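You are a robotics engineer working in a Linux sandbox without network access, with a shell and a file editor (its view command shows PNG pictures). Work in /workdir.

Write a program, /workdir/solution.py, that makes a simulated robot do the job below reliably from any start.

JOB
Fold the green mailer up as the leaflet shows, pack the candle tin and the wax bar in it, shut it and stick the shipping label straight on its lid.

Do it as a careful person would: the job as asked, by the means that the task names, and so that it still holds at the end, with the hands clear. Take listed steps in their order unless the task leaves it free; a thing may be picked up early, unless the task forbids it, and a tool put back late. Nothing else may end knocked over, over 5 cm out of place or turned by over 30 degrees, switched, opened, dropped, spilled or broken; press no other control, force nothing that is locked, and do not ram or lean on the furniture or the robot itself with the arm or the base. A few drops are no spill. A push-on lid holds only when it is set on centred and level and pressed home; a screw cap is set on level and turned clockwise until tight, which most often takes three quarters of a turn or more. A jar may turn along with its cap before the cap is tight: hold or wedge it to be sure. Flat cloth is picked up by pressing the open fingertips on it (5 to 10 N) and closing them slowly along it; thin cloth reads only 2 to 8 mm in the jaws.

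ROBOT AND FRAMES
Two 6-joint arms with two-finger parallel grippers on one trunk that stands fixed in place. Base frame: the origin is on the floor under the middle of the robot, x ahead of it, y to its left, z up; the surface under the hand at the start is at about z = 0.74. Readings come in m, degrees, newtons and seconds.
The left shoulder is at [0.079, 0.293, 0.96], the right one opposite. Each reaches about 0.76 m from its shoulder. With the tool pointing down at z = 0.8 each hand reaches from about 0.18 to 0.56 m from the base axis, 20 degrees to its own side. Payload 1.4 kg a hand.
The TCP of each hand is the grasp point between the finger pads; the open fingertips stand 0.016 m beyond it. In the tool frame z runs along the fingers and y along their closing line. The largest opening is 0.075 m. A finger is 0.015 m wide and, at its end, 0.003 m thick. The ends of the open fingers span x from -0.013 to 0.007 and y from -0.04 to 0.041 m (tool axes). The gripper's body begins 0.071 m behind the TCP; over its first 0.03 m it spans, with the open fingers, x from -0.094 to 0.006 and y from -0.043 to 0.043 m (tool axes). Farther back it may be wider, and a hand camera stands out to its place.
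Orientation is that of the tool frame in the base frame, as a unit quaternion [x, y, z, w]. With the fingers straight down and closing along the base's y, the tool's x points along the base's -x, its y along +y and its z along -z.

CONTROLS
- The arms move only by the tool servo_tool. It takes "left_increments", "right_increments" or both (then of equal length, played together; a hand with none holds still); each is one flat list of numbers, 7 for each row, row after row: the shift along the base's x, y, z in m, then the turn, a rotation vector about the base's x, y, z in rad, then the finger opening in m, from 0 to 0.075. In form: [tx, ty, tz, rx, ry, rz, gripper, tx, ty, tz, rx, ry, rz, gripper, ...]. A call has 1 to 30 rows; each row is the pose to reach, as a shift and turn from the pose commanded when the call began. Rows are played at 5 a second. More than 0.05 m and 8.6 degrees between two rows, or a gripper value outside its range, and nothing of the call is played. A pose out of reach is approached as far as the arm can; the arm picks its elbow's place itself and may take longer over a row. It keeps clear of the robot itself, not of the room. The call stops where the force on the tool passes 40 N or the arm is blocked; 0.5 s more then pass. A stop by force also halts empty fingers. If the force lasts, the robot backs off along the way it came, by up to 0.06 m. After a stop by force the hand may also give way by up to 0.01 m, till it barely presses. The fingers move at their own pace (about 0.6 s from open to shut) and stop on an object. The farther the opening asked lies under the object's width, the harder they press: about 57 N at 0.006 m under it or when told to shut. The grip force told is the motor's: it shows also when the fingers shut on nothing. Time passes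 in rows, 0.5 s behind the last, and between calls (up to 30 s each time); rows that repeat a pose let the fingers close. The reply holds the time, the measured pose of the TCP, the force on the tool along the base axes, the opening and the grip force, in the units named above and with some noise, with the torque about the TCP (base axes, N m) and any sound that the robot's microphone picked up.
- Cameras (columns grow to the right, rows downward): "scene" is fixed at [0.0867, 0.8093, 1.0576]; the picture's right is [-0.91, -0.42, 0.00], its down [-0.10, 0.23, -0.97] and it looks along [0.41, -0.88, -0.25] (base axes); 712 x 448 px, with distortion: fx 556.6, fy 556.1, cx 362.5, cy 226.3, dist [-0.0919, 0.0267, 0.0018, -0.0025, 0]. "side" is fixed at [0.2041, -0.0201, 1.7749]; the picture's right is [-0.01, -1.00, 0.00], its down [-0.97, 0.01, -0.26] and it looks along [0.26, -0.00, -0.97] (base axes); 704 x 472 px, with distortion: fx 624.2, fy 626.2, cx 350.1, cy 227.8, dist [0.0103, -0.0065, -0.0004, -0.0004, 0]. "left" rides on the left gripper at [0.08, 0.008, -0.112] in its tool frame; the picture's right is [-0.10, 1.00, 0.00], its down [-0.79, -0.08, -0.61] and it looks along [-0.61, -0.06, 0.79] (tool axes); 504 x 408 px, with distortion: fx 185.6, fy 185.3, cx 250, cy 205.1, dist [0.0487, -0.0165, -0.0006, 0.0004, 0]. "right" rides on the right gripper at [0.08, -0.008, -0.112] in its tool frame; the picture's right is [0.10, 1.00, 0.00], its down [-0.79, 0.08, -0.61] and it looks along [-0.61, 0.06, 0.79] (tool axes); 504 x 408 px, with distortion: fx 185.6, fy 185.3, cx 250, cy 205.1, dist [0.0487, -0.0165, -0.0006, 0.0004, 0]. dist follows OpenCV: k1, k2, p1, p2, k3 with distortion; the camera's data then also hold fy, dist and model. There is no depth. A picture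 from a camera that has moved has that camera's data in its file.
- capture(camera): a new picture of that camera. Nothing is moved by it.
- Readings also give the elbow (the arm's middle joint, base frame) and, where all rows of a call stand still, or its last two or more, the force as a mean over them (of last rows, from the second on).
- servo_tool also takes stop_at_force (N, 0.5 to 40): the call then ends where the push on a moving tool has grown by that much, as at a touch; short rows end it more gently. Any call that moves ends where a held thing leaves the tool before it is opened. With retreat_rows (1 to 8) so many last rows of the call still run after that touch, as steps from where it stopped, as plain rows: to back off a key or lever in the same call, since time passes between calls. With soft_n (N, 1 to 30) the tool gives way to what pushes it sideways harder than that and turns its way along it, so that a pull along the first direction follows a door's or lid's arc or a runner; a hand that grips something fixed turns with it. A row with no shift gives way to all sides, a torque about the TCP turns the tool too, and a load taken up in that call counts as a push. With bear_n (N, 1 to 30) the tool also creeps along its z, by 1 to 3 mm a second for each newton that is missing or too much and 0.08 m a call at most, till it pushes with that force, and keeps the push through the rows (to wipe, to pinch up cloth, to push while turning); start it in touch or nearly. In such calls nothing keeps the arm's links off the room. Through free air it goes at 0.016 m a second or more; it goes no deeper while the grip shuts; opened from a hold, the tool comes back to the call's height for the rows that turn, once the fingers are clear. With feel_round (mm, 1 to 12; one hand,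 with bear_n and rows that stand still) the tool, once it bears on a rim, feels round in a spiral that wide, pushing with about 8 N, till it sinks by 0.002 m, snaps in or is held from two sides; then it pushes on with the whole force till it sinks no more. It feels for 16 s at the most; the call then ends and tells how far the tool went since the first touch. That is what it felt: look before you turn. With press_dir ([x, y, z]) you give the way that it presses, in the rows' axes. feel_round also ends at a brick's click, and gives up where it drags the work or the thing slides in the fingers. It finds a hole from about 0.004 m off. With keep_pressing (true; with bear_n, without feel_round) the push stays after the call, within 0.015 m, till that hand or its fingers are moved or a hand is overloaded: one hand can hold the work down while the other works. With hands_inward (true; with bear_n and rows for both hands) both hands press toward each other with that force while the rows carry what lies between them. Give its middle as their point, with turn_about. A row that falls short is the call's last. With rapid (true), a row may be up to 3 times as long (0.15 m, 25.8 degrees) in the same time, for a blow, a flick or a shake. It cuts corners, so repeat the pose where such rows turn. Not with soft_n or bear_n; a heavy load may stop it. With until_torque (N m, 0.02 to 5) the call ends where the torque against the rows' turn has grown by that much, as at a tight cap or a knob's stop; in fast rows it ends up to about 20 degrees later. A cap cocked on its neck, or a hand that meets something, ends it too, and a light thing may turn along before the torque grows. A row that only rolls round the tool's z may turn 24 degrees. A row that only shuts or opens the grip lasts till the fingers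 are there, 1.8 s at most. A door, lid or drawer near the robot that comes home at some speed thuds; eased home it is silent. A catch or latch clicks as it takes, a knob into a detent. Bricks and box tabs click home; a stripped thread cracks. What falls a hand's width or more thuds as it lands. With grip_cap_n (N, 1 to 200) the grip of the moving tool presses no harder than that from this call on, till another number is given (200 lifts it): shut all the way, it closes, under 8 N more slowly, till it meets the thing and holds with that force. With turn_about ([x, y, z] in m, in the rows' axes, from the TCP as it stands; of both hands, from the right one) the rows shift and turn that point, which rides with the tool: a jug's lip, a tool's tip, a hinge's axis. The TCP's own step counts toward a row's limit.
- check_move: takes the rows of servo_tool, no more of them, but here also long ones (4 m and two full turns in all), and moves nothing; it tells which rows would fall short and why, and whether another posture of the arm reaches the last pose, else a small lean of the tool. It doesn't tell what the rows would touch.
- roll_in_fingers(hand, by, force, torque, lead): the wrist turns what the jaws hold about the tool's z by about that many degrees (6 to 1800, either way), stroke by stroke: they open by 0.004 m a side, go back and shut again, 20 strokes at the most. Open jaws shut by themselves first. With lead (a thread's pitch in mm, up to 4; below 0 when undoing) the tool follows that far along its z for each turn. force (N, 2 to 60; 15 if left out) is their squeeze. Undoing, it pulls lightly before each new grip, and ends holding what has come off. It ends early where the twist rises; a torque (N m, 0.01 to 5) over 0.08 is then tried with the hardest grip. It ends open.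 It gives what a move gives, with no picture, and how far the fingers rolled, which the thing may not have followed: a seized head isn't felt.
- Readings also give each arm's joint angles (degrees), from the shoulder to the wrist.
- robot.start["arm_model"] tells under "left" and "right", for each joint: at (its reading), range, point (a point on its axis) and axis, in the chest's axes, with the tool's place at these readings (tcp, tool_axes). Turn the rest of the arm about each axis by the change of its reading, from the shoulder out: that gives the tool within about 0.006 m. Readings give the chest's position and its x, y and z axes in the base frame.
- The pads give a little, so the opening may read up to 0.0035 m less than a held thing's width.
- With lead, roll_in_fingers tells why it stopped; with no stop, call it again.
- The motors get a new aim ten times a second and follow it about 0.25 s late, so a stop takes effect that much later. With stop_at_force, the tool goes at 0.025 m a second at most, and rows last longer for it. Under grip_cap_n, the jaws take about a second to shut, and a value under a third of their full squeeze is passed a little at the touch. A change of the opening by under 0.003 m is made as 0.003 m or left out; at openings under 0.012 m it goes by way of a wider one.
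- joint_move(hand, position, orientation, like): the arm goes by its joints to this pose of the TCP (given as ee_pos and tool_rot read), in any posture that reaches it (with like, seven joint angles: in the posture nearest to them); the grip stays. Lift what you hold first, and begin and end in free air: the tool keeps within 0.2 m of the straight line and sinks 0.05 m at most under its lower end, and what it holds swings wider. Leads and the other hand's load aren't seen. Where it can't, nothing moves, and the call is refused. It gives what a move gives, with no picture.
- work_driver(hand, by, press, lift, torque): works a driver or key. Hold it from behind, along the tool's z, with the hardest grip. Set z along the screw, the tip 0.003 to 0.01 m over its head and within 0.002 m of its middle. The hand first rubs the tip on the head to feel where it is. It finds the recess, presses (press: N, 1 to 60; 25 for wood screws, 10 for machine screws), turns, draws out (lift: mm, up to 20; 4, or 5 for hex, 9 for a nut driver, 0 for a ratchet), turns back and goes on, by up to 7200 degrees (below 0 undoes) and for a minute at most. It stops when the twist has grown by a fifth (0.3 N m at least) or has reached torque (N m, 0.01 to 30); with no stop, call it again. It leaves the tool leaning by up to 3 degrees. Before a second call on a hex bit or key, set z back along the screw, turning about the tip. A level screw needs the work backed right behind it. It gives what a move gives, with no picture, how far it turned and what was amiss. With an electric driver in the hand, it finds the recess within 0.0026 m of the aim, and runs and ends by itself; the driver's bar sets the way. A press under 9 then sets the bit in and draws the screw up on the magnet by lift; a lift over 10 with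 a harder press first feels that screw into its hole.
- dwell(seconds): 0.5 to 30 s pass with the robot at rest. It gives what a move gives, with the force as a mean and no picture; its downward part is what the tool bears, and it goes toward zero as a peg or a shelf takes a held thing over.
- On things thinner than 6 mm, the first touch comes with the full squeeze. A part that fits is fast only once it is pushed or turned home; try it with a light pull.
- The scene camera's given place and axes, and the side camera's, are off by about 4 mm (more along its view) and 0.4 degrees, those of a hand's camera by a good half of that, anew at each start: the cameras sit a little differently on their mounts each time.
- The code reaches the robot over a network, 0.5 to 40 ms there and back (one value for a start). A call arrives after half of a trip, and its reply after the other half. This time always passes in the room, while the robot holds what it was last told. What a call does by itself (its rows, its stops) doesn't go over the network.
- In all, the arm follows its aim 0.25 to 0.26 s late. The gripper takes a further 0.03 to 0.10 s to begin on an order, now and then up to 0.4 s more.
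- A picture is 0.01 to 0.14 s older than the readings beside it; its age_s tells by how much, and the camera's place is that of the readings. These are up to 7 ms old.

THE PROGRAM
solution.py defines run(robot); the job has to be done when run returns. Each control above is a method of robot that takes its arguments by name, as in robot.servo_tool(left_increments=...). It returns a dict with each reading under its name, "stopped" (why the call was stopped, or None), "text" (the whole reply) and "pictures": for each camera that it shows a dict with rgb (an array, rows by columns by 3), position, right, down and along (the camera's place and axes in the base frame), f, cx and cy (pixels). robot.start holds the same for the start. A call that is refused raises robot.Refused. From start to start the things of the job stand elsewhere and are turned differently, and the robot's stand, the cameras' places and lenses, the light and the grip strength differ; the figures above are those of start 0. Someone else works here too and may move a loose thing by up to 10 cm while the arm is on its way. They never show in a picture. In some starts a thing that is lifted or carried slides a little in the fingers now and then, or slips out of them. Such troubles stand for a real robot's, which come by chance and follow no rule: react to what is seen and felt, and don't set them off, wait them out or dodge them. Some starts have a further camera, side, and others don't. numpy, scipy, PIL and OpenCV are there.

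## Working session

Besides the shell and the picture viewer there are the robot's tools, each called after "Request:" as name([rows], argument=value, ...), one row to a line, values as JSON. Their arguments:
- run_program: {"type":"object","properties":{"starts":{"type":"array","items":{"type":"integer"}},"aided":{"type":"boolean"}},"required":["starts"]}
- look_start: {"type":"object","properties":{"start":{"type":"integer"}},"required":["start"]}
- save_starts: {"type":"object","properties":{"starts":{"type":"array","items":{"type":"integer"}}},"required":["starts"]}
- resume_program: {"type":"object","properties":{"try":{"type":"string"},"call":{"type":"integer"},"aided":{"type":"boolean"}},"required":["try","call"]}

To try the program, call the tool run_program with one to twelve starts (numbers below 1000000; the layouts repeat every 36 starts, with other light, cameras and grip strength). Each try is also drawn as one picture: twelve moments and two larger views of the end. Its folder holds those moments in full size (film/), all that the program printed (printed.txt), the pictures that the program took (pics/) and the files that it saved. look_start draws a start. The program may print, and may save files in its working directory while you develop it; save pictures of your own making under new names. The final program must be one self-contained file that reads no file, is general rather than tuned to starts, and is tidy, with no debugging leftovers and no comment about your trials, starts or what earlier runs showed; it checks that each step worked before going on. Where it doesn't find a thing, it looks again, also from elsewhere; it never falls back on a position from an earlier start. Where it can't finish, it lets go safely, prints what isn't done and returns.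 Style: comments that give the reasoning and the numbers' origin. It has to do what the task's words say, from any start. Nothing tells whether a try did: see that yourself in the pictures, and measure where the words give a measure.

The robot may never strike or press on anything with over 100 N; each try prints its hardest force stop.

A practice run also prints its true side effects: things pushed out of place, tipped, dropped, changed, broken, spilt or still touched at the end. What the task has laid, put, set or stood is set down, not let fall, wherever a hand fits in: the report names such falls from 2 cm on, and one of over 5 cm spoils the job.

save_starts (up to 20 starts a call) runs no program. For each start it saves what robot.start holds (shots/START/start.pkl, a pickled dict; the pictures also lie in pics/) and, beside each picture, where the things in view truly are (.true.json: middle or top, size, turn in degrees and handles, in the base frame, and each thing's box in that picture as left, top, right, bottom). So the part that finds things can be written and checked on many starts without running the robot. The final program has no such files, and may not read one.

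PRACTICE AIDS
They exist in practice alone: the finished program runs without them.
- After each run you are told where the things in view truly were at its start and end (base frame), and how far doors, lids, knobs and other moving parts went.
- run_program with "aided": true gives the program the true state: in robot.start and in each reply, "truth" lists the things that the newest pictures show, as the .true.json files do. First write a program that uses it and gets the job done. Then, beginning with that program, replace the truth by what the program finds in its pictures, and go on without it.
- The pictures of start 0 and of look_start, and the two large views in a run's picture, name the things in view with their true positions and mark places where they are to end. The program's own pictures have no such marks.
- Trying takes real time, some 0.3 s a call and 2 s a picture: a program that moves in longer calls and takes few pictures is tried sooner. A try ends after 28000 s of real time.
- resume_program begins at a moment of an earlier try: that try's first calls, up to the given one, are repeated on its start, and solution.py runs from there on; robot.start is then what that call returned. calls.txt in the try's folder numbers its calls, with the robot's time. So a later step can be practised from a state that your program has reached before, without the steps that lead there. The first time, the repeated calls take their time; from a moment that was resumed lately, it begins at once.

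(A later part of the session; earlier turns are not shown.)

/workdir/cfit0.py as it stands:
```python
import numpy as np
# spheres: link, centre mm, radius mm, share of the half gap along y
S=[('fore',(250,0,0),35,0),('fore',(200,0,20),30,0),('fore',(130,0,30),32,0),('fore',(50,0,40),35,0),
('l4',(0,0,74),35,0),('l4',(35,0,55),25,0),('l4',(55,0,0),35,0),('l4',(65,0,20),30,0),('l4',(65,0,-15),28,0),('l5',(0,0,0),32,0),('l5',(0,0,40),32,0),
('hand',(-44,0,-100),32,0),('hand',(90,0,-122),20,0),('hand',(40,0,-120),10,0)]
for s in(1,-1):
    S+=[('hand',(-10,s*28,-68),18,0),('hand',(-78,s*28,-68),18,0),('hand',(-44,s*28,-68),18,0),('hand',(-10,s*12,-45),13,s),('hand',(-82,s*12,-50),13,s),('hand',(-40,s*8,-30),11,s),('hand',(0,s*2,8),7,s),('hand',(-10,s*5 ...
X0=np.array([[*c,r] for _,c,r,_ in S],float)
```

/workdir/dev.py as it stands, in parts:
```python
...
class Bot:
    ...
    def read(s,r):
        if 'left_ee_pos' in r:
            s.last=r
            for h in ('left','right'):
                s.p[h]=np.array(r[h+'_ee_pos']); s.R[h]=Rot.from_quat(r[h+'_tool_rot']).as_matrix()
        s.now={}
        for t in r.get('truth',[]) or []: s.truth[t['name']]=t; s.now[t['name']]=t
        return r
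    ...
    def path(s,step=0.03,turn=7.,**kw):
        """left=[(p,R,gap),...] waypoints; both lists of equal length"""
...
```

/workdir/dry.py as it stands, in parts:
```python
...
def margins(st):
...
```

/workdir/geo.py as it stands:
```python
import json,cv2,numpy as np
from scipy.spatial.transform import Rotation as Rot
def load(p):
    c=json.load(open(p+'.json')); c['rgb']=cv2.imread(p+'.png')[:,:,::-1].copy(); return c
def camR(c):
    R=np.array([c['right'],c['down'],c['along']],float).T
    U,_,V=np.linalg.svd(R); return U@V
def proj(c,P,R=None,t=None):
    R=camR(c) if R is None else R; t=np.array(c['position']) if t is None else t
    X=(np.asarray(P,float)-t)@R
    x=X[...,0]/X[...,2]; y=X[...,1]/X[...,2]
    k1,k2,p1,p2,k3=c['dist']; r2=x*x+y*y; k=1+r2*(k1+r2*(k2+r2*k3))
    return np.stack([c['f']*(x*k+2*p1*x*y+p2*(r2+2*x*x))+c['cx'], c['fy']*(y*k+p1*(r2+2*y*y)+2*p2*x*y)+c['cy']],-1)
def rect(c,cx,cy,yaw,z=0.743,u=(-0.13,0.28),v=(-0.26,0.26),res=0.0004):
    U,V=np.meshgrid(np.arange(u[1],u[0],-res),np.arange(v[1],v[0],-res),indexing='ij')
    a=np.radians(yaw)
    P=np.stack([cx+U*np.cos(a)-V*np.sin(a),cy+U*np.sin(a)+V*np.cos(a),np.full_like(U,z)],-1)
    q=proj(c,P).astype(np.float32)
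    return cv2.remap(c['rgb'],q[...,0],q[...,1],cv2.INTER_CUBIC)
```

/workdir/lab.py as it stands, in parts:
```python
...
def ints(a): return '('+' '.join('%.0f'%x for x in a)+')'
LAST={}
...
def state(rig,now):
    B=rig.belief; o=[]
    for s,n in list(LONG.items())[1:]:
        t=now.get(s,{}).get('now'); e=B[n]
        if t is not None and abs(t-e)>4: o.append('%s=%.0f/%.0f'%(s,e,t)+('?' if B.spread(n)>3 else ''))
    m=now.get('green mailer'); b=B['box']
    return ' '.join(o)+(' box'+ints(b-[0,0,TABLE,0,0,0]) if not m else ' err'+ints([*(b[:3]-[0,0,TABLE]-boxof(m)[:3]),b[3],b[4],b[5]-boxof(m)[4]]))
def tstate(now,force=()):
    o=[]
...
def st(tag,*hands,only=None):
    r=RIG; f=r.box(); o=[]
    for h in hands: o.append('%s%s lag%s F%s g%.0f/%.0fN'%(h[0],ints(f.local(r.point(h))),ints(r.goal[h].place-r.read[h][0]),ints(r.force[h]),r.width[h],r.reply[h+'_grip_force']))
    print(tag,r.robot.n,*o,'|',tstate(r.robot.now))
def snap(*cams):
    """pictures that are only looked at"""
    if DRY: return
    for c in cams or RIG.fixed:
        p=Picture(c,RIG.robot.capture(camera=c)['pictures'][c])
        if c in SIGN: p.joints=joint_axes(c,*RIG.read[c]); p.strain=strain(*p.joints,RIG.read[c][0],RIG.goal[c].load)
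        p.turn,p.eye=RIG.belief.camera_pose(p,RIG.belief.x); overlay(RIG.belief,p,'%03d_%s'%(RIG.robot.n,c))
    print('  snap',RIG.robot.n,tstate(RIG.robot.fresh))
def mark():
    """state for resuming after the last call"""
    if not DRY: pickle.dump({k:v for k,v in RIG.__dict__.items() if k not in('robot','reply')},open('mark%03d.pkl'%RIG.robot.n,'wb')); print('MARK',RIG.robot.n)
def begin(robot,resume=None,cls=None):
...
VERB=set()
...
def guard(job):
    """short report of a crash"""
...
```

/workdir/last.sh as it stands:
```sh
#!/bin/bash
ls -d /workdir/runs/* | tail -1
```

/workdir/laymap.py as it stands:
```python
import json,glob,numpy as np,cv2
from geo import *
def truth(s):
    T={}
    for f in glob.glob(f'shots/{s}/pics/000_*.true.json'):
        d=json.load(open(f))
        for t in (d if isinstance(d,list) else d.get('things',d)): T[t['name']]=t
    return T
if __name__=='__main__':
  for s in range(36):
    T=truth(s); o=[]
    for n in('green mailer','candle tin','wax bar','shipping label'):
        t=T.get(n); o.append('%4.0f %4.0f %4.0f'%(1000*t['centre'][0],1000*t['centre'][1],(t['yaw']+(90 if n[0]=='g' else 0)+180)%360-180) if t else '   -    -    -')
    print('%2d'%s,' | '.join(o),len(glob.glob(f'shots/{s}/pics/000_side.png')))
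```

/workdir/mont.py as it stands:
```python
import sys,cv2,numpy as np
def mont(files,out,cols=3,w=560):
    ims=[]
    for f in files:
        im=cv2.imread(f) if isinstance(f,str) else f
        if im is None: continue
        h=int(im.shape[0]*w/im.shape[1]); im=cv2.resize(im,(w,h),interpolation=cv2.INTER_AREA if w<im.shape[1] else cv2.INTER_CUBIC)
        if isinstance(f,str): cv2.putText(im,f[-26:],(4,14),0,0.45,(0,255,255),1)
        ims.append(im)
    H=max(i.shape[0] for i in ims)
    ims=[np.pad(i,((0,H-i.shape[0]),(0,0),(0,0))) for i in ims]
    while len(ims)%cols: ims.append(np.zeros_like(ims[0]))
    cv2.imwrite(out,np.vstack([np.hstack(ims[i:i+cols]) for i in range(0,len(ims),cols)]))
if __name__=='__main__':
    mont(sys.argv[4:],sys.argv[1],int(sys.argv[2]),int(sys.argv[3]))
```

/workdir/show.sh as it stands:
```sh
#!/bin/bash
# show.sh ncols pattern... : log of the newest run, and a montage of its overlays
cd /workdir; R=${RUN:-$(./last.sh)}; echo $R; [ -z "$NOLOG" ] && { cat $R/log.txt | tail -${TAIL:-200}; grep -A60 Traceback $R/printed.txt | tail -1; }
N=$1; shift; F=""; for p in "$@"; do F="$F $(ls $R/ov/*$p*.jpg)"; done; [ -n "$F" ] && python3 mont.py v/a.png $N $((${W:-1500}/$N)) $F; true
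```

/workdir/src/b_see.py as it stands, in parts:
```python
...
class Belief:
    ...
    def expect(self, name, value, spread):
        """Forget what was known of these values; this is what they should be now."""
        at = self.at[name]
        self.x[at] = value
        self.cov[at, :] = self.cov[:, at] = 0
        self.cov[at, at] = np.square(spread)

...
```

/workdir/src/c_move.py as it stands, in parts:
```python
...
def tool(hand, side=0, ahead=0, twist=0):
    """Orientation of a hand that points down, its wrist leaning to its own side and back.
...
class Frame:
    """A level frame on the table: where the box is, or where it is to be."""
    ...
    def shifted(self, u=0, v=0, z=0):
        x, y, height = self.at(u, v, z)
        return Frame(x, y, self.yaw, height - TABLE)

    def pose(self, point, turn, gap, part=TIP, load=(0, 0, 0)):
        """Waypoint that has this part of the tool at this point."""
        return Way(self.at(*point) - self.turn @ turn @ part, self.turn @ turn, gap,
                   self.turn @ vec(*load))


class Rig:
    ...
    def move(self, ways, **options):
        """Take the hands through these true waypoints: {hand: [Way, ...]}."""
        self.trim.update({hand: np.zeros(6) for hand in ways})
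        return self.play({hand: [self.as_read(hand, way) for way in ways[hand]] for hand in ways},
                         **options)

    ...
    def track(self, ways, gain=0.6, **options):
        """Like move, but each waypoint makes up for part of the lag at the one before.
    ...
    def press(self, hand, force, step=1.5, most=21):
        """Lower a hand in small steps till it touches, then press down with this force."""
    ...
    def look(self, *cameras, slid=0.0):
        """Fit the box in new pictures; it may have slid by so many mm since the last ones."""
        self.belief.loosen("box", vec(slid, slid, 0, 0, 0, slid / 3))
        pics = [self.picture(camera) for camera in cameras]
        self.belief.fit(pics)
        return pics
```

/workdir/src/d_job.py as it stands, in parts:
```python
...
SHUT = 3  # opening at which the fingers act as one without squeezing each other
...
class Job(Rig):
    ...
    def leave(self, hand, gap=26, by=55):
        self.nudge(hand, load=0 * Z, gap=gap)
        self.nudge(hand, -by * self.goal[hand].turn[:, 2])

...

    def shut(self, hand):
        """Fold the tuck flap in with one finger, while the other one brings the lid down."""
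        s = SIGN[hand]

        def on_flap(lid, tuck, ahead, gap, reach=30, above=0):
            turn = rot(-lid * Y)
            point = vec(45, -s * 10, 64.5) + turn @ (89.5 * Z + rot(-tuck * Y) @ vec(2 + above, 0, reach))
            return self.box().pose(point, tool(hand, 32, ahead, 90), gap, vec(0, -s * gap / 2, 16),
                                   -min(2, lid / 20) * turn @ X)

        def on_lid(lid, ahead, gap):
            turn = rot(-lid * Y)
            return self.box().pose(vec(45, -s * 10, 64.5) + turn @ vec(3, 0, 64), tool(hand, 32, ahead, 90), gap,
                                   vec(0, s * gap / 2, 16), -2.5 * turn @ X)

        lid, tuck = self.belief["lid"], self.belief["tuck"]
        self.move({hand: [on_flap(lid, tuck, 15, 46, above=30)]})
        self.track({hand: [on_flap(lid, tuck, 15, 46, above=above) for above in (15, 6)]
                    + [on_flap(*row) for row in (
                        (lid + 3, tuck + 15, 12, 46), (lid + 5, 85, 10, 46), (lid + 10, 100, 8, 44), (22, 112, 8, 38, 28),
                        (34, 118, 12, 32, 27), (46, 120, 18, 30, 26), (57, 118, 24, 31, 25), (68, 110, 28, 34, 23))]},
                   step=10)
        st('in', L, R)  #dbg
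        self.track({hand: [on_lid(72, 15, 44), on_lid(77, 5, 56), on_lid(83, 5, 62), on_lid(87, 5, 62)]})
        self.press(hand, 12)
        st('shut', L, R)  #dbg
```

```bash
cd /workdir; ./show.sh 1
```

```text
/workdir/runs/080_start26
 t 463 r(64 6 189) F(6 4 2) Ltop=82 tuck=54 Lout=90 Lin=98 Lwing=93 lid=-4 F=91 Rwing=92 B=90 Rtop=80 Rin=99 (448 18 -0 0 -2) can(8 -32) wax(5 33)
 t 464 r(59 8 185) F(6 4 1) 
 t 465 r(51 11 178) F(2 0 2) tuck=59 lid=-2
 t 466 r(41 12 166) F(4 1 5) tuck=79 lid=3
 t 467 r(30 11 154) F(-4 -4 4) tuck=94 lid=9
 t 468 r(-3 11 127) F(3 2 5) tuck=105 lid=26
 t 469 r(-14 9 114) F(1 0 7) lid=43
  STOP 470 shut:451 (right hand): held thing left tool; commanded 
 t 471 r(-25 9 99) F(-8 -3 3) tuck=88 lid=63
 t 472 r(-30 9 85) F(-2 3 1) tuck=86 lid=74
 t 473 r(-32 9 78) F(-4 1 7) tuck=79 lid=79
in 473 l(-24 86 64) lag(3 -0 6) F(3 6 20) g12/7N r(-32 9 78) lag(18 1 15) F(-4 1 7) g34/2N | 
 t 474 r(-26 9 88) F(-4 -3 2) lid=72
 t 475 r(-30 12 86) F(-3 -2 2) tuck=70 lid=68
 t 476 r(-38 13 78) F(1 0 4) tuck=58 lid=75
 t 477 r(-42 12 71) F(2 -1 5) lid=84
shut 480 l(-24 86 64) lag(3 -0 6) F(4 6 19) g12/6N r(-40 13 69) lag(-0 2 4) F(-4 -3 24) g62/0N | tuck=40 lid=86
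MARK 480
free 484 | tuck=52 lid=53 Rout=90
  snap 485 
  snap 487 
```

```bash
cd /workdir; python3 - <<'E'
s=open('src/d_job.py').read()
i=s.index("    def shut(self, hand):")
s=s[:i]+'''    def shut(self, hand):
        """Fold the tuck flap down, take it between the fingers with the lid, and bring both down.

        The flap's tip clears the front wall from 112 degrees on.  It is folded no more than that
        takes, since it is its spring that keeps the lid shut.
        """
        s = SIGN[hand]

        def on_flap(lid, tuck, ahead, gap, above=0, load=(0, 0, 0)):
            turn = rot(-lid * Y)
            point = vec(45, -s * 10, 64.5) + turn @ (89.5 * Z + rot(-tuck * Y) @ vec(2 + above, 0, 26))
            return self.box().pose(point, tool(hand, 32, ahead, 90), gap, vec(0, -s * gap / 2, 16), turn @ load)

        def clasp(lid):
            ahead = 5 + 0.55 * lid
            return on_flap(lid, 122, ahead, 25 / cos(lid - ahead), load=(-1.5 * (lid > 15), 0, -3.5))

        def on_lid(lid, ahead, gap):
            turn = rot(-lid * Y)
            return self.box().pose(vec(45, -s * 10, 64.5) + turn @ vec(3, 0, 64), tool(hand, 32, ahead, 90), gap,
                                   vec(0, s * gap / 2, 16), -2 * turn @ X)

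        lid, tuck = self.belief["lid"], self.belief["tuck"]
        self.move({hand: [on_flap(lid, tuck, 12, 42, 30)]})
        self.track({hand: [on_flap(lid, tuck, 12, 42, above) for above in (15, 8, 4)]
                    + [on_flap(lid + 8 * share, tuck + (122 - tuck) * share, 10, 42, load=(1, 0, -3))
                       for share in np.linspace(0.2, 1, 6)]}, step=5)
        self.track({hand: [clasp(a) for a in np.linspace(lid + 8, 66, 6)]}, 0.3, step=5)
        st('in', L, R)  #dbg
        self.track({hand: [on_lid(71, 22, 40), on_lid(77, 8, 56), on_lid(83, 5, 62), on_lid(87, 5, 62)]}, 0.3)
        self.press(hand, 12)
        st('shut', L, R)  #dbg
'''
open('src/d_job.py','w').write(s)
E
python3 dry.py 26
```

```text
calls 38
```

Request:
resume_program(try="078_start26", call=461, aided=true)

```text
start 26: the program ran to its end; ended at 475 s after 34 calls; force stops 0; side effects: none; picture: runs/081_start26/film.png
truly, at the start (base frame, m): green mailer middle [0.326, 0.017, 0.741], turned -88.0 degrees; candle tin middle [0.334, 0.46, 0.75], turned 85.0 degrees; green mailer inside top [0.33, 0.017, 0.743], turned -88.0 degrees; wax bar middle [0.411, 0.292, 0.749], turned -117.0 degrees; shipping label middle [0.444, -0.267, 0.815], turned -67.0 degrees; green mailer left inner wall middle [0.319, 0.211, 0.741], turned to -0.0 degrees (shut 90.0, open 0.0); green mailer right front ear middle [0.254, -0.096, 0.741], turned to -0.0 degrees (shut 90.0, open 0.0); green mailer left wall top middle [0.32, 0.177, 0.741], turned to -0.0 degrees (shut 90.0, open 0.0); green mailer right outer wall middle [0.331, -0.108, 0.741], turned to -0.0 degrees (shut 90.0, open 0.0); green mailer front wall middle [0.249, 0.014, 0.741], turned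 to 0.0 degrees (shut 90.0, open 0.0); green mailer right wall top middle [0.332, -0.143, 0.741], turned to -0.0 degrees (shut 90.0, open 0.0); green mailer left outer wall middle [0.322, 0.142, 0.741], turned to -0.0 degrees (shut 90.0, open 0.0); green mailer right inner wall middle [0.334, -0.177, 0.741], turned to -0.0 degrees (shut 90.0, open 0.0); green mailer right back ear middle [0.407, -0.09, 0.741], turned to 0.0 degrees (shut 90.0, open 0.0); green mailer left front ear middle [0.246, 0.124, 0.741], turned to -0.0 degrees (shut 90.0, open 0.0); green mailer left back ear middle [0.399, 0.13, 0.741], turned to 0.0 degrees (shut 90.0, open 0.0)
truly, at the end (base frame, m): green mailer middle [0.447, 0.017, 0.741], turned -92.0 degrees; candle tin middle [0.455, -0.014, 0.753], turned 34.0 degrees; green mailer inside top [0.451, 0.017, 0.743], turned -92.0 degrees; wax bar middle [0.453, 0.051, 0.752], turned 178.0 degrees; shipping label middle [0.445, -0.268, 0.815], turned -67.0 degrees; green mailer left wall top middle [0.45, 0.107, 0.805], turned to 81.7 degrees (shut 90.0, open 0.0); green mailer lid middle [0.447, 0.017, 0.803], turned to 90.5 degrees (shut 90.0, open 0.0); green mailer tuck flap middle [0.403, 0.018, 0.774], turned to 89.1 degrees (shut 90.0, open 0.0); green mailer front wall middle [0.4, 0.018, 0.773], turned to 89.2 degrees (shut 90.0, open 0.0); green mailer left outer wall middle [0.45, 0.11, 0.773], turned to 89.6 degrees (shut 90.0, open 0.0); green mailer left inner wall middle [0.45, 0.103, 0.775], turned to 97.6 degrees (shut 90.0, open 0.0); green mailer left lid wing middle [0.451, 0.098, 0.78], turned to 92.6 degrees (shut 90.0, open 0.0); green mailer right wall top middle [0.444, -0.073, 0.805], turned to 79.9 degrees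 (shut 90.0, open 0.0); green mailer right lid wing middle [0.446, -0.064, 0.78], turned to 91.5 degrees (shut 90.0, open 0.0); green mailer right front ear middle [0.417, -0.072, 0.772], turned to 89.4 degrees (shut 90.0, open 0.0); green mailer right inner wall middle [0.444, -0.069, 0.775], turned to 99.3 degrees (shut 90.0, open 0.0)
truly, parts that move: green mailer left inner wall turns from 90 (shut) to 0 (open) degrees: -0 at the start, -0 to 97.9 on the way, 97.6 at the end; green mailer right front ear turns from 90 (shut) to 0 (open) degrees: -0 at the start, -0 to 89.4 on the way, 89.4 at the end; green mailer left wall top turns from 90 (shut) to 0 (open) degrees: -0 at the start, -0 to 81.7 on the way, 81.7 at the end; green mailer right outer wall turns from 90 (shut) to 0 (open) degrees: -0 at the start, -0 to 89.6 on the way, 89.6 at the end; green mailer front wall turns from 90 (shut) to 0 (open) degrees: 0 at the start, 0 to 90.6 on the way, 89.2 at the end; green mailer right wall top turns from 90 (shut) to 0 (open) degrees: -0 at the start, -0 to 79.9 on the way, 79.9 at the end; green mailer left outer wall turns from 90 (shut) to 0 (open) degrees: -0 at the start, -0 to 90.4 on the way, 89.6 at the end; green mailer right inner wall turns from 90 (shut) to 0 (open) degrees: -0 at the start, -0 to 99.3 on the way, 99.3 at the end
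```

```bash
cd /workdir; ./show.sh 1
```

```text
/workdir/runs/081_start26
 t 463 r(64 7 185) F(7 4 2) Ltop=82 tuck=54 Lout=90 Lin=98 Lwing=93 lid=-4 F=91 Rwing=92 B=90 Rtop=80 Rin=99 (448 18 -0 0 -2) can(8 -32) wax(5 33)
 t 464 r(62 9 182) F(7 4 2) 
 t 465 r(59 10 180) F(7 4 2) 
 t 466 r(54 9 169) F(6 3 3) tuck=63 lid=2
 t 467 r(50 9 168) F(0 -2 3) lid=4
 t 468 r(39 9 161) F(3 0 7) tuck=79 lid=11
 t 469 r(37 9 157) F(2 -1 10) tuck=90 lid=12
 t 470 r(32 9 152) F(-2 -4 14) tuck=105 lid=16
 t 471 r(33 9 142) F(-2 -1 6) tuck=124 lid=8
 t 472 r(34 11 139) F(-6 -4 3) tuck=134 lid=3
 t 473 r(15 12 131) F(4 2 5) lid=14
 t 474 r(5 12 126) F(3 2 4) lid=23
 t 475 r(-6 11 115) F(1 1 6) tuck=135 lid=35
 t 476 r(-15 11 104) F(0 -0 6) lid=47
 t 477 r(-22 9 87) F(-3 -3 7) tuck=130 lid=62
in 477 l(-23 87 65) lag(2 -1 5) F(3 3 18) g12/7N r(-22 9 87) lag(-2 4 -1) F(-3 -3 7) g28/3N | 
 t 478 r(-20 14 89) F(-0 -3 3) tuck=119 lid=57
 t 479 r(-28 16 84) F(1 -3 4) tuck=108 lid=62
 t 480 r(-35 15 76) F(-1 -3 2) tuck=102 lid=75
 t 481 r(-41 14 71) F(2 1 5) tuck=97 lid=82
shut 488 l(-23 87 65) lag(2 -1 5) F(4 3 17) g12/6N r(-46 14 64) lag(1 2 3) F(-5 -4 23) g62/0N | tuck=88 lid=92
MARK 488
free 492 | Rout=90
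  snap 493 
  snap 495 
```

```bash
cd /workdir
python3 - <<'E'
s=open('src/d_job.py').read()
s=s.replace('''def on_flap(lid, tuck, ahead, gap, above=0, load=(0, 0, 0)):
            turn = rot(-lid * Y)
            point = vec(45, -s * 10, 64.5) + turn @ (89.5 * Z + rot(-tuck * Y) @ vec(2 + above, 0, 26))
            return self.box().pose(point, tool(hand, 32, ahead, 90), gap, vec(0, -s * gap / 2, 16), turn @ load)''','''def on_flap(lid, tuck, ahead, gap, above=0, load=(0, 0, 0)):
            turn, reach = rot(-lid * Y), np.interp(tuck, (55, 105), (37, 26))  # the finger slides at first
            point = vec(45, -s * 10, 64.5) + turn @ (89.5 * Z + rot(-tuck * Y) @ vec(2 + above, 0, reach))
            return self.box().pose(point, tool(hand, 32, ahead, 90), gap, vec(6, -s * gap / 2, 16), turn @ load)''')
s=s.replace("on_flap(lid, 122, ahead","on_flap(lid, 124, ahead").replace("(122 - tuck)","(124 - tuck)")
s=s.replace("on_flap(lid, tuck, 12, 42,","on_flap(lid, tuck, 12, 48,").replace("* share, 10, 42,","* share, 10, 48,")
open('src/d_job.py','w').write(s)
E
cat > solution.py <<'E'
import sys; sys.path.insert(0,'/workdir')
from lab import *
def run(robot):
    r=begin(robot,(81,488))
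    def job():
        r.leave(R,62); r.leave(L,12)
        r.belief.expect('lid',90.5,1); r.belief.expect('tuck',89,1)
        f=r.box(); r.move({L:[f.pose((0,170,130),tool(L,30),12)],R:[f.pose((10,0,100),tool(R,0,0),75)]}); r.look(R,*r.fixed,slid=3); mark()
        g=Frame(444,-267,23)
        r.move({R:[f.pose((0,-100,170),tool(R,0,0),75),g.pose((0,0,110),tool(R,0,0),75)]}); snap(R)
        r.move({R:[g.pose((-70,0,100),tool(R,0,35,60),75)]}); snap(R); print(TRUTH['shipping label'])
    guard(job)
E
python3 dry.py 26
```

```text
DRY job:8 {'jr': (-21, 13, [36.0, 75.0, 14.0, 89.0, 0.0, 35.0])}
DRY job:10 {'jr': (-11, 0, [35.0, 73.0, 14.0, 91.0, 0.0, 34.0])}
Traceback (most recent call last):
  File "/workdir/dry.py", line 46, in <module>
    f=Fake(int(sys.argv[1])); import solution; os.chdir('/tmp'); sys.stdout=io.StringIO(); solution.run(f); print('calls',f.n,file=sys.stderr)
                                                                                           ~~~~~~~~~~~~^^^
  File "/workdir/solution.py", line 12, in run
    guard(job)
    ~~~~~^^^^^
  File "/workdir/lab.py", line 109, in guard
    try: job()
         ~~~^^
  File "/workdir/solution.py", line 11, in job
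    r.move({R:[g.pose((-70,0,100),tool(R,0,35,60),75)]}); snap(R); print(TRUTH['shipping label'])
                                                                         ~~~~~^^^^^^^^^^^^^^^^^^
KeyError: 'shipping label'
```

Request:
resume_program(try="081_start26", call=488, aided=true)

```text
start 26: the program ran to its end; ended at 463 s after 12 calls; force stops 0; side effects: none; picture: runs/082_start26/film.png
truly, at the start (base frame, m): green mailer middle [0.326, 0.017, 0.741], turned -88.0 degrees; candle tin middle [0.334, 0.46, 0.75], turned 85.0 degrees; green mailer inside top [0.33, 0.017, 0.743], turned -88.0 degrees; wax bar middle [0.411, 0.292, 0.749], turned -117.0 degrees; shipping label middle [0.444, -0.267, 0.815], turned -67.0 degrees; green mailer left inner wall middle [0.319, 0.211, 0.741], turned to -0.0 degrees (shut 90.0, open 0.0); green mailer right front ear middle [0.254, -0.096, 0.741], turned to -0.0 degrees (shut 90.0, open 0.0); green mailer left wall top middle [0.32, 0.177, 0.741], turned to -0.0 degrees (shut 90.0, open 0.0); green mailer right outer wall middle [0.331, -0.108, 0.741], turned to -0.0 degrees (shut 90.0, open 0.0); green mailer front wall middle [0.249, 0.014, 0.741], turned to 0.0 degrees (shut 90.0, open 0.0); green mailer right wall top middle [0.332, -0.143, 0.741], turned to -0.0 degrees (shut 90.0, open 0.0); green mailer left outer wall middle [0.322, 0.142, 0.741], turned to -0.0 degrees (shut 90.0, open 0.0); green mailer right inner wall middle [0.334, -0.177, 0.741], turned to -0.0 degrees (shut 90.0, open 0.0); green mailer right back ear middle [0.407, -0.09, 0.741], turned to 0.0 degrees (shut 90.0, open 0.0); green mailer left front ear middle [0.246, 0.124, 0.741], turned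 to -0.0 degrees (shut 90.0, open 0.0); green mailer left back ear middle [0.399, 0.13, 0.741], turned to 0.0 degrees (shut 90.0, open 0.0)
truly, at the end (base frame, m): green mailer middle [0.447, 0.017, 0.741], turned -92.0 degrees; candle tin middle [0.454, -0.014, 0.753], turned 34.0 degrees; shipping label middle [0.445, -0.268, 0.815], turned -67.0 degrees; green mailer left wall top middle [0.45, 0.107, 0.805], turned to 81.7 degrees (shut 90.0, open 0.0); green mailer left outer wall middle [0.45, 0.11, 0.773], turned to 89.6 degrees (shut 90.0, open 0.0); green mailer left lid wing middle [0.451, 0.098, 0.78], turned to 92.6 degrees (shut 90.0, open 0.0); green mailer left inner wall middle [0.449, 0.103, 0.775], turned to 97.6 degrees (shut 90.0, open 0.0); label feeder middle [0.485, -0.251, 0.777], turned -67.0 degrees; green mailer lid middle [0.447, 0.017, 0.803], turned to 90.4 degrees (shut 90.0, open 0.0); green mailer tuck flap middle [0.403, 0.018, 0.774], turned to 89.2 degrees (shut 90.0, open 0.0); green mailer back wall middle [0.493, 0.015, 0.773], turned to 91.2 degrees (shut 90.0, open 0.0); green mailer front wall middle [0.4, 0.018, 0.773], turned to 89.2 degrees (shut 90.0, open 0.0); green mailer right wall top middle [0.444, -0.073, 0.805], turned to 79.9 degrees (shut 90.0, open 0.0); green mailer right outer wall middle [0.444, -0.077, 0.773], turned to 89.6 degrees (shut 90.0, open 0.0); green mailer right inner wall middle [0.444, -0.07, 0.775], turned to 99.3 degrees (shut 90.0, open 0.0); green mailer right lid wing middle [0.446, -0.065, 0.78], turned to 91.5 degrees (shut 90.0, open 0.0)
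truly, parts that move: green mailer left inner wall turns from 90 (shut) to 0 (open) degrees: -0 at the start, -0 to 97.9 on the way, 97.6 at the end; green mailer right front ear turns from 90 (shut) to 0 (open) degrees: -0 at the start, -0 to 89.4 on the way, 89.4 at the end; green mailer left wall top turns from 90 (shut) to 0 (open) degrees: -0 at the start, -0 to 81.7 on the way, 81.7 at the end; green mailer right outer wall turns from 90 (shut) to 0 (open) degrees: -0 at the start, -0 to 89.6 on the way, 89.6 at the end; green mailer front wall turns from 90 (shut) to 0 (open) degrees: 0 at the start, 0 to 90.6 on the way, 89.2 at the end; green mailer right wall top turns from 90 (shut) to 0 (open) degrees: -0 at the start, -0 to 79.9 on the way, 79.9 at the end; green mailer left outer wall turns from 90 (shut) to 0 (open) degrees: -0 at the start, -0 to 90.4 on the way, 89.6 at the end; green mailer right inner wall turns from 90 (shut) to 0 (open) degrees: -0 at the start, -0 to 99.3 on the way, 99.3 at the end
```

```bash
cd /workdir; W=1800 ./show.sh 3 right
```

```text
/workdir/runs/082_start26
  EXTRA 493 job:8 {'right hand out of reach, approached as far as the arm can': 'row 13 (row 13: joint 4 at its end (1 is at the shoulder); short by 0.004 m and 4.0 degrees)'}
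  see 496 job:8 505  err(-0 4 0 0 -1 1) lid=90 B=91 tuck=89 F=89 Rtop=80 Ltop=82 Rwing=92 Lwing=93 Rin=99 Lin=98 Rout=90 Rfe=89 Lout=90 (447 17 -0 0 -2) can(8 -31) wax(5 34)
MARK 496
  snap 498 
  snap 500 
{'name': 'shipping label', 'centre': [0.445, -0.268, 0.815], 'size': [0.056, 0.078, 0.0], 'yaw': -67.0, 'tilt': 0, 'foot_top_z': [0.815, 0.816]}
```

View /workdir/v/a.png

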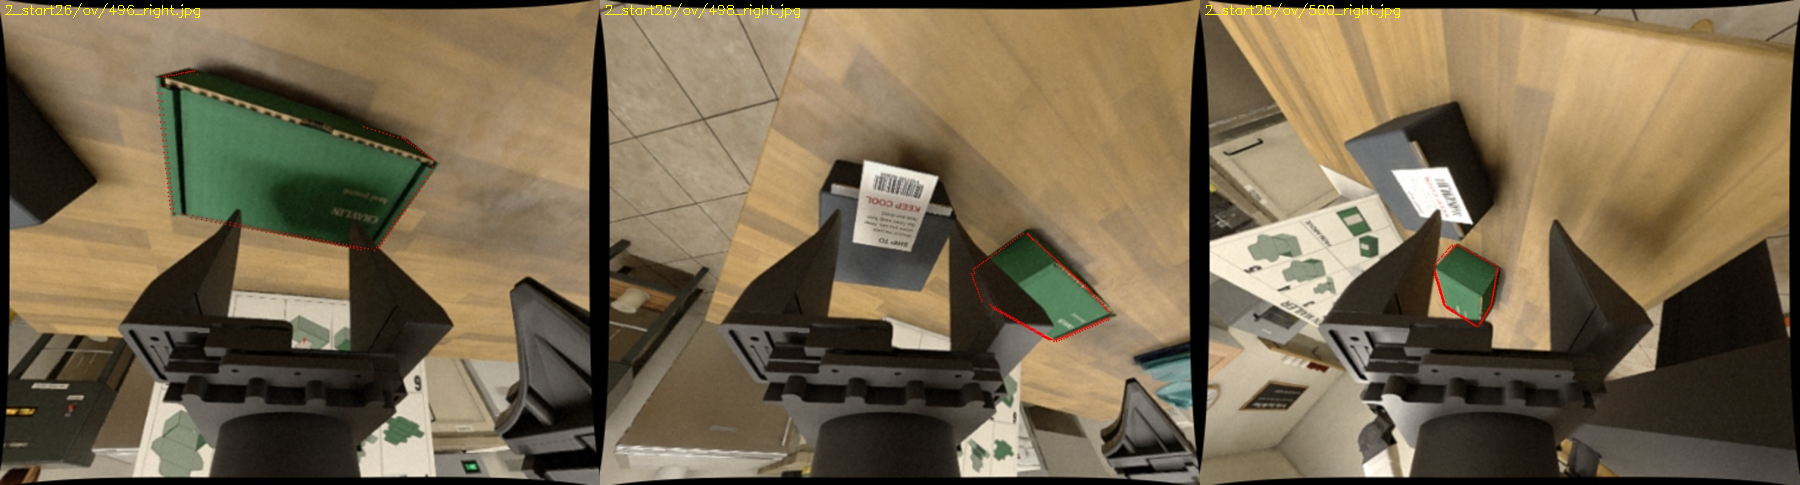

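```bash
cd /workdir; cat > t_lab.py <<'E'
import lab,dry,kin,numpy as np
from lab import *
from laymap import truth
far=(np.array([.35,.45,1.0]),np.diag([-1.,1,-1]),0.03)
def m(way):
    o,_,_=dry.margins({'left':far,'right':(way.place/1000,way.turn,way.gap/1000)}); return min(o['jr'],o['br'],o['tr'])
sides=range(-45,76,15)
print('side',list(sides))
for s in range(36):
    t=truth(s).get('shipping label')
    if not t: print(s,None); continue
    f=Frame(1000*t['centre'][0],1000*t['centre'][1],t['yaw']+90)
    print('%2d'%s,ints([*f.origin[:2],f.yaw]),' '.join('%4.0f'%min(m(f.pose((u,0,z),tool(R,sd,73,90),20)) for u,z in((-27,75),(-50,78),(-20,130))) for sd in sides))
for x,y in((400,20),(430,20),(450,20),(430,-60),(430,80)):
    f=Frame(x,y); print(x,y,' '.join('%4.0f'%min(m(f.pose((u,-10,z),tool(R,sd,73,90),20)) for u,z in((-27,70),(-55,72),(-27,130))) for sd in sides))
E
python3 t_lab.py
```

```text
side [-45, -30, -15, 0, 15, 30, 45, 60, 75]
 0 (538 -319 3)   24   10   -0   -5   -3    8    5  -60  -34
 1 (607 -335 -13)   15   29   27   16   10    9   13   21   -5
 2 (536 -326 19)   -1   -7   -8   -0    9  -13  -61  -28  -64
 3 (455 -239 9)   15    8  -13  -28  -33  -20    6  -60  -14
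 4 (548 -305 -34)  -37   13   19   32   15    0  -10  -14  -14
 5 (504 -110 -24)  -90  -26   14   20   32   12   -5  -16  -22
 6 (354 -375 15)  -64 -186 -184  -62  -57  -33   -7  -13  -26
 7 (453 -261 -32)  -26   14   15   22    7  -18  -38  -47  -44
 8 (354 -405 32)  -86  -64  -58  -61  -24   -4  -17  -30  -43
 9 (620 -273 -6)   15   30   28   18   12   11   16   21   -6
10 (445 -259 16)    7  -14  -33  -40  -31    1  -45  -22  -24
11 (362 -444 -4)  -31  -59  -77  -61  -55  -54  -34   -9  -25
12 (578 -313 10)   20   10    5    4   10   13   -8  -49  -60
13 (596 -249 20)   19   12    8    9   17   10  -18  -37  -62
14 (486 -299 -8)   11   23    7  -10  -22  -22  -10    8  -36
15 (477 -394 -15)   15   16   -2  -16  -22  -15    5  -23  -11
16 (641 -398 8)   24   19   17   20   17    8  -22  -37 -110
17 (505 -394 28)  -19  -16   -3   -2  -36  -46  -24  -60  -67
18 (584 -333 -18)   11   23   30   16    7    3    4   11    8
19 (370 -384 -11)    3  -24  -50  -85  -86  -46  -61  -19  -10
20 (454 -318 -15)   10   17   12  -12  -31  -38  -28   -1  -57
21 (628 -242 -6)   14   27   33   22   15   12   15   22    7
22 (586 -436 7)   13    8    8   13   13   -3  -54  -45  -82
23 (438 -342 14)  -18  -35  -44  -36  -20  -35  -41  -12  -33
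24 (477 -217 29)   -5  -16  -23  -19    0   -9  -58  -13  -40
25 (578 -348 21)    4    1    3   12    6  -20  -53  -52  -78
26 (444 -267 23)  -13  -29  -41  -35  -15  -22  -53   -9  -32
27 (573 -211 4)   16   32   19    9    4    5   12   15  -60
28 (564 -400 10)    8    2    1    7   12   -5  -60  -37  -64
29 (520 -300 -16)   10   19   25    7   -7  -14  -12   -3    6
30 (534 -181 -1)   10   21   27   11   -1   -6   -4    4    7
31 (531 -342 11)    6   -3   -8   -5    7    2  -43  -22  -56
32 (610 -201 3)   17   32   26   17   12   12   17   19  -25
33 (568 -283 -10)   12   25   24   11    2   -1    3   13    3
34 (571 -237 2)   17   31   17    7    3    4   12   12  -53
35 (602 -388 -11)   21   31   19   12   10   13   21    7  -35
400 20  -53   -3   -1  -17  -32  -43  -34  -26  -29
430 20  -63    5   15   -8  -19  -19  -11  -19  -21
450 20  -70   11   16    8   -3   -3   -8  -15  -17
430 -60  -20   13   13  -15  -27  -30  -28  -31  -27
430 80 -119  -43   15   -4  -15  -13   -3   -9  -13
```

```bash
cd /workdir; cat > t_lab.py <<'E'
import lab,dry,kin,numpy as np
from lab import *
from laymap import truth
far=(np.array([.35,.45,1.0]),np.diag([-1.,1,-1]),0.03)
def m(way,full=False):
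    o,_,q=dry.margins({'left':far,'right':(way.place/1000,way.turn,way.gap/1000)})
    return (o,q) if full else min(o['jr'],o['br'],o['tr'])
def T(az,h,tw):  # azimuth of the wrist (to own side), pitch
    return rot(az*Z)@tool(R,0,h,tw)
azs=range(-90,91,15)
print('az',list(azs))
for s in (0,2,3,6,8,10,11,17,19,23,24,26,31):
    t=truth(s).get('shipping label')
    f=Frame(1000*t['centre'][0],1000*t['centre'][1],t['yaw']+90)
    for tw in(90,-90):
        o=[]
        for az in azs:
            hs=[h for h in range(30,80,4) if min(m(f.pose((u,0,z),T(az,h,tw),20)) for u,z in((-27,75),(-40,78)))>2]
            o.append(max(hs) if hs else 0)
        print('%2d'%s,ints([*f.origin[:2],f.yaw]) if tw>0 else ' '*13,' '.join('%3d'%x for x in o))
for x,y in((400,20),(430,20),(450,20),(430,-60),(430,80),(480,-30)):
  f=Frame(x,y)
  for tw in(90,-90):
    print(x,y,tw,' '.join('%3d'%max([0]+[h for h in range(30,80,4) if min(m(f.pose((u,-10,z),T(az,h,tw),20)) for u,z in((-27,70),(-45,72)))>2]) for az in azs))
f=Frame(444,-267,23); print(m(f.pose((-27,0,75),T(0,73,90),20),1))
E
python3 t_lab.py
```

```text
az [-90, -75, -60, -45, -30, -15, 0, 15, 30, 45, 60, 75, 90]
 0 (538 -319 3)  54  78  78  78  78  70  70  70  74   0   0   0   0
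 0                 0   0   0  78  70  70  70  78  78  78  78  62  30
 2 (536 -326 19)  78  78  78  78  70  70  70  78   0   0   0   0   0
 2                 0   0  74  70  70  70  78  78  78  78  58   0   0
 3 (455 -239 9)  62  78  78  78  74  66  62  62  66   0   0   0   0
 3                 0   0   0   0  62  62  62  66  74  78  78  78  62
 6 (354 -375 15)  78  62  50  46  42  38   0   0   0  78  74  62  54
 6                 0   0  30  38  42  46  50  50  50  62  66  58  46
 8 (354 -405 32)  66  54  46  42  30   0   0   0  78  66  54  46  38
 8                 0  42  46  46  50  54  54  54  70  58  50  42  38
10 (445 -259 16)  74  78  78  78  70  62  62  62   0   0   0   0   0
10                 0   0   0   0  62  62  66  74  78  78  78  66  50
11 (362 -444 -4)  78  78  78  58  50  46  46   0   0   0   0   0   0
11                 0   0   0  46  46  46  50  50  58  54  66  58  50
17 (505 -394 28)  78  78  74  70  66  70  78   0   0   0   0   0   0
17                 0  74  66  70  74  78  78  78  78  54  30   0   0
19 (370 -384 -11)  70  78  78  78  66  50  42  42   0   0   0  78  70
19                78   0   0   0  42  42  46  50  62  66  74  78  66
23 (438 -342 14)  78  78  78  70  62  62  62   0   0   0   0   0   0
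23                 0   0   0  62  62  62  70  78  78  78  70  54  42
24 (477 -217 29)  78  78  78  74  66  66  66  70   0   0   0   0   0
24                 0   0  74  66  66  66  70  78  78  78  74  50  34
26 (444 -267 23)  78  78  78  74  62  62  62   0   0   0   0   0   0
26                 0   0   0  62  62  62  70  78  78  78  74  58  42
31 (531 -342 11)  78  78  78  78  74  70  70  74   0   0   0   0   0
31                 0   0  78  70  70  70  74  78  78  78  70  38   0
400 20 90   0   0   0  46  74  74  62  58  58  58  62  70  78
400 20 -90   0   0   0   0   0   0   0  62  62  66  70  78  78
430 20 90   0   0   0  42  78  78  70  62  62  70  70  74  78
430 20 -90   0   0   0   0   0   0   0  70  70  70  74  78  78
450 20 90   0   0   0  30  78  78  78  74  74  70  70  74   0
450 20 -90   0   0   0   0   0   0  78  74  70  74  78  78  78
430 -60 90   0  30  50  70  78  78  66  62  58  58  66  74   0
430 -60 -90   0   0   0   0   0   0   0  62  66  66  74  78  78
430 80 90   0   0   0   0   0  78  74  66  66  74  74  74  78
430 80 -90   0   0   0   0   0   0   0  74  74  74  78  78  78
480 -30 90   0   0   0  62  78  78  78  78  70  70  74  78   0
480 -30 -90   0   0   0   0   0   0  74  70  70  74  78  78  78
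({'jl': np.float64(3.8663328973532884), 'jr': np.float64(-27.08251608191341), 'arm': np.float64(603.621785433557), 'bl': np.float64(187.14668364191309), 'br': np.float64(-18.173747357171866), 'tl': np.float64(307.0), 'tr': np.float64(48.76017141473562)}, array([  -1.7,   55.2,  168.5, -115.1,   23.5,  -97.6]))
```

```bash
cd /workdir
python3 - <<'E'
s=open('lab.py').read()
s=s.replace("    return ' '.join(o)\ndef line():","""    t=now.get('shipping label')
    if t:
        p=np.r_[1000*vec(*t['centre'])-[0,0,740],t['yaw']+90,t['tilt'],1000*np.diff(t['foot_top_z'])]
        if 'label' in LAST and np.abs(p-LAST['label']).max()>1.1:
            b=LAST.get('box',np.zeros(5)); q=p.copy()
            if np.linalg.norm(p[:2]-b[:2])<120: q[:2]=(rot(-b[4]*Z)@np.r_[p[:2]-b[:2],0])[:2]; q[3]-=b[4]
            o.append('lab'+ints(q)); LAST['label']=p
        LAST.setdefault('label',p)
    return ' '.join(o)
def line():""")
open('lab.py','w').write(s)
s=open('src/d_job.py').read()
s+='''
    def at_label(self, spot, z, gap=0, u=0, back=0):
        """The right hand at the near end of a label whose middle is at this spot."""
        turn = self.label_turn
        way = spot.pose((u - 27, 0, z), turn, gap)
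        return way._replace(place=way.place - back * way.turn[:, 2])

    def take_label(self, spot):
        self.move({R: [self.at_label(spot, 110, 24, -40), self.at_label(spot, 76, 24, -35)]})
        self.track({R: [self.at_label(spot, 76, 24, u) for u in (-30, -22, -12, -4, 0, 0)]})
        st('at', R)  #dbg
        snap(R, 'scene')  #dbg
        self.track({R: [self.at_label(spot, 78)]}, grip_cap_n=20)
        st('grip', R)  #dbg
        self.track({R: [self.at_label(spot, z, 0, u) for u, z in ((1, 86), (4, 96), (8, 106), (10, 118), (10, 130), (0, 150))]})
        snap(R, 'scene')  #dbg
'''
open('src/d_job.py','w').write(s)
E
cat > solution.py <<'E'
import sys; sys.path.insert(0,'/workdir')
from lab import *
VERB.update(['take_label','job'])
def run(robot):
    r=begin(robot,(82,496))
    def job():
        f=r.box(); g=Frame(444,-267,23); r.label_turn=rot(30*Z)@tool(R,0,62,-90)
        r.move({R:[f.pose((-40,-60,160),tool(R,10,20,-30),24),r.at_label(g,150,24,-60)]})
        r.take_label(g); mark()
        t=f.shifted(0,-20)
        r.move({R:[r.at_label(t,150)],L:[f.pose((60,60,110),tool(L,30,10),SHUT)]}); r.track({R:[r.at_label(t,z) for z in (125,112,112)]}); snap(L,R,'side'); mark()
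    guard(job)
E
python3 dry.py 26
```

```text
calls 19
```

Request:
resume_program(try="082_start26", call=496, aided=true)

```text
start 26: the program ran to its end; ended at 479 s after 26 calls; force stops 0; side effects: sp label is still touched; picture: runs/083_start26/film.png
truly, at the start (base frame, m): green mailer middle [0.326, 0.017, 0.741], turned -88.0 degrees; candle tin middle [0.334, 0.46, 0.75], turned 85.0 degrees; green mailer inside top [0.33, 0.017, 0.743], turned -88.0 degrees; wax bar middle [0.411, 0.292, 0.749], turned -117.0 degrees; shipping label middle [0.444, -0.267, 0.815], turned -67.0 degrees; green mailer left inner wall middle [0.319, 0.211, 0.741], turned to -0.0 degrees (shut 90.0, open 0.0); green mailer right front ear middle [0.254, -0.096, 0.741], turned to -0.0 degrees (shut 90.0, open 0.0); green mailer left wall top middle [0.32, 0.177, 0.741], turned to -0.0 degrees (shut 90.0, open 0.0); green mailer right outer wall middle [0.331, -0.108, 0.741], turned to -0.0 degrees (shut 90.0, open 0.0); green mailer front wall middle [0.249, 0.014, 0.741], turned to 0.0 degrees (shut 90.0, open 0.0); green mailer right wall top middle [0.332, -0.143, 0.741], turned to -0.0 degrees (shut 90.0, open 0.0); green mailer left outer wall middle [0.322, 0.142, 0.741], turned to -0.0 degrees (shut 90.0, open 0.0); green mailer right inner wall middle [0.334, -0.177, 0.741], turned to -0.0 degrees (shut 90.0, open 0.0); green mailer right back ear middle [0.407, -0.09, 0.741], turned to 0.0 degrees (shut 90.0, open 0.0); green mailer left front ear middle [0.246, 0.124, 0.741], turned to -0.0 degrees (shut 90.0, open 0.0); green mailer left back ear middle [0.399, 0.13, 0.741], turned to 0.0 degrees (shut 90.0, open 0.0)
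truly, at the end (base frame, m): green mailer middle [0.447, 0.017, 0.741], turned -92.0 degrees; shipping label middle [0.447, 0.003, 0.84], turned -83.0 degrees; green mailer lid middle [0.447, 0.017, 0.803], turned to 90.4 degrees (shut 90.0, open 0.0); green mailer left wall top middle [0.45, 0.107, 0.805], turned to 81.7 degrees (shut 90.0, open 0.0); green mailer tuck flap middle [0.403, 0.018, 0.774], turned to 89.2 degrees (shut 90.0, open 0.0); green mailer right wall top middle [0.444, -0.073, 0.805], turned to 79.9 degrees (shut 90.0, open 0.0); green mailer left lid wing middle [0.451, 0.098, 0.78], turned to 92.6 degrees (shut 90.0, open 0.0); green mailer front wall middle [0.4, 0.018, 0.773], turned to 89.2 degrees (shut 90.0, open 0.0); green mailer left inner wall middle [0.449, 0.103, 0.775], turned to 97.6 degrees (shut 90.0, open 0.0); green mailer left outer wall middle [0.45, 0.11, 0.773], turned to 89.6 degrees (shut 90.0, open 0.0); green mailer back wall middle [0.493, 0.015, 0.773], turned to 91.2 degrees (shut 90.0, open 0.0); green mailer right inner wall middle [0.444, -0.07, 0.775], turned to 99.3 degrees (shut 90.0, open 0.0); green mailer right outer wall middle [0.444, -0.077, 0.773], turned to 89.6 degrees (shut 90.0, open 0.0); mailer leaflet middle [0.765, 0.101, 0.873], turned -88.0 degrees; label feeder middle [0.485, -0.251, 0.777], turned -67.0 degrees
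truly, parts that move: green mailer left inner wall turns from 90 (shut) to 0 (open) degrees: -0 at the start, -0 to 97.6 on the way, 97.6 at the end; green mailer right front ear turns from 90 (shut) to 0 (open) degrees: -0 at the start, -0 to 89.4 on the way, 89.4 at the end; green mailer left wall top turns from 90 (shut) to 0 (open) degrees: -0 at the start, -0 to 81.7 on the way, 81.7 at the end; green mailer right outer wall turns from 90 (shut) to 0 (open) degrees: -0 at the start, -0 to 89.6 on the way, 89.6 at the end; green mailer front wall turns from 90 (shut) to 0 (open) degrees: 0 at the start, 0 to 89.2 on the way, 89.2 at the end; green mailer right wall top turns from 90 (shut) to 0 (open) degrees: -0 at the start, -0 to 79.9 on the way, 79.9 at the end; green mailer left outer wall turns from 90 (shut) to 0 (open) degrees: -0 at the start, -0 to 90.4 on the way, 89.6 at the end; green mailer right inner wall turns from 90 (shut) to 0 (open) degrees: -0 at the start, -0 to 99.3 on the way, 99.3 at the end
```

```bash
cd /workdir; W=1600 ./show.sh 4 ""
```

```text
/workdir/runs/083_start26
 t 499 r(-58 -314 79) F(-2 1 2) Ltop=82 Lout=90 Lin=98 lid=90 tuck=89 B=91 F=89 Rfe=89 Rtop=80 Rout=90 Rin=99 Rwing=92 (447 17 -0 0 -2)
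 t 500 r(-45 -309 78) F(-2 1 2) 
 t 501 r(-33 -305 75) F(-3 0 2) 
 t 502 r(-26 -300 77) F(-2 1 2) 
 t 503 r(-22 -298 75) F(-4 -0 2) lab(445 -268 74 23 0 3)
 t 504 r(-19 -299 76) F(-2 0 1) lab(445 -267 78 23 14 7)
at 504 r(-19 -299 76) lag(10 2 -0) F(-2 0 1) g24/0N | 
  snap 506 
 t 507 r(-18 -299 80) F(2 -0 -1) lab(444 -262 83 25 2 16)
grip 507 r(-18 -299 80) lag(9 2 -2) F(2 -0 -1) g1/58N | 
 t 508 r(-18 -299 86) F(-1 1 -2) lab(443 -261 85 30 15 23)
 t 509 r(-16 -298 96) F(1 -1 -2) lab(444 -261 91 30 20 31)
 t 510 r(-14 -296 107) F(1 1 -3) lab(446 -261 96 30 27 43)
 t 511 r(-12 -295 118) F(1 -0 -3) lab(448 -261 107 30 28 44)
 t 512 r(-11 -296 130) F(1 0 -3) lab(448 -260 119 30 28 44)
 t 513 r(-18 -300 150) F(1 1 -2) lab(441 -264 139 29 28 45)
  snap 515 
MARK 515
 t 517 r(-39 -27 120) F(0 -0 2) lab(-13 -20 102 11 38 56)
 t 518 r(-27 -24 114) F(-3 -0 3) lab(-1 -16 98 9 32 50)
 t 519 r(-26 -20 115) F(-2 -2 2) lab(0 -14 100 9 31 49)
  snap 522 Lwing=93
MARK 522
```

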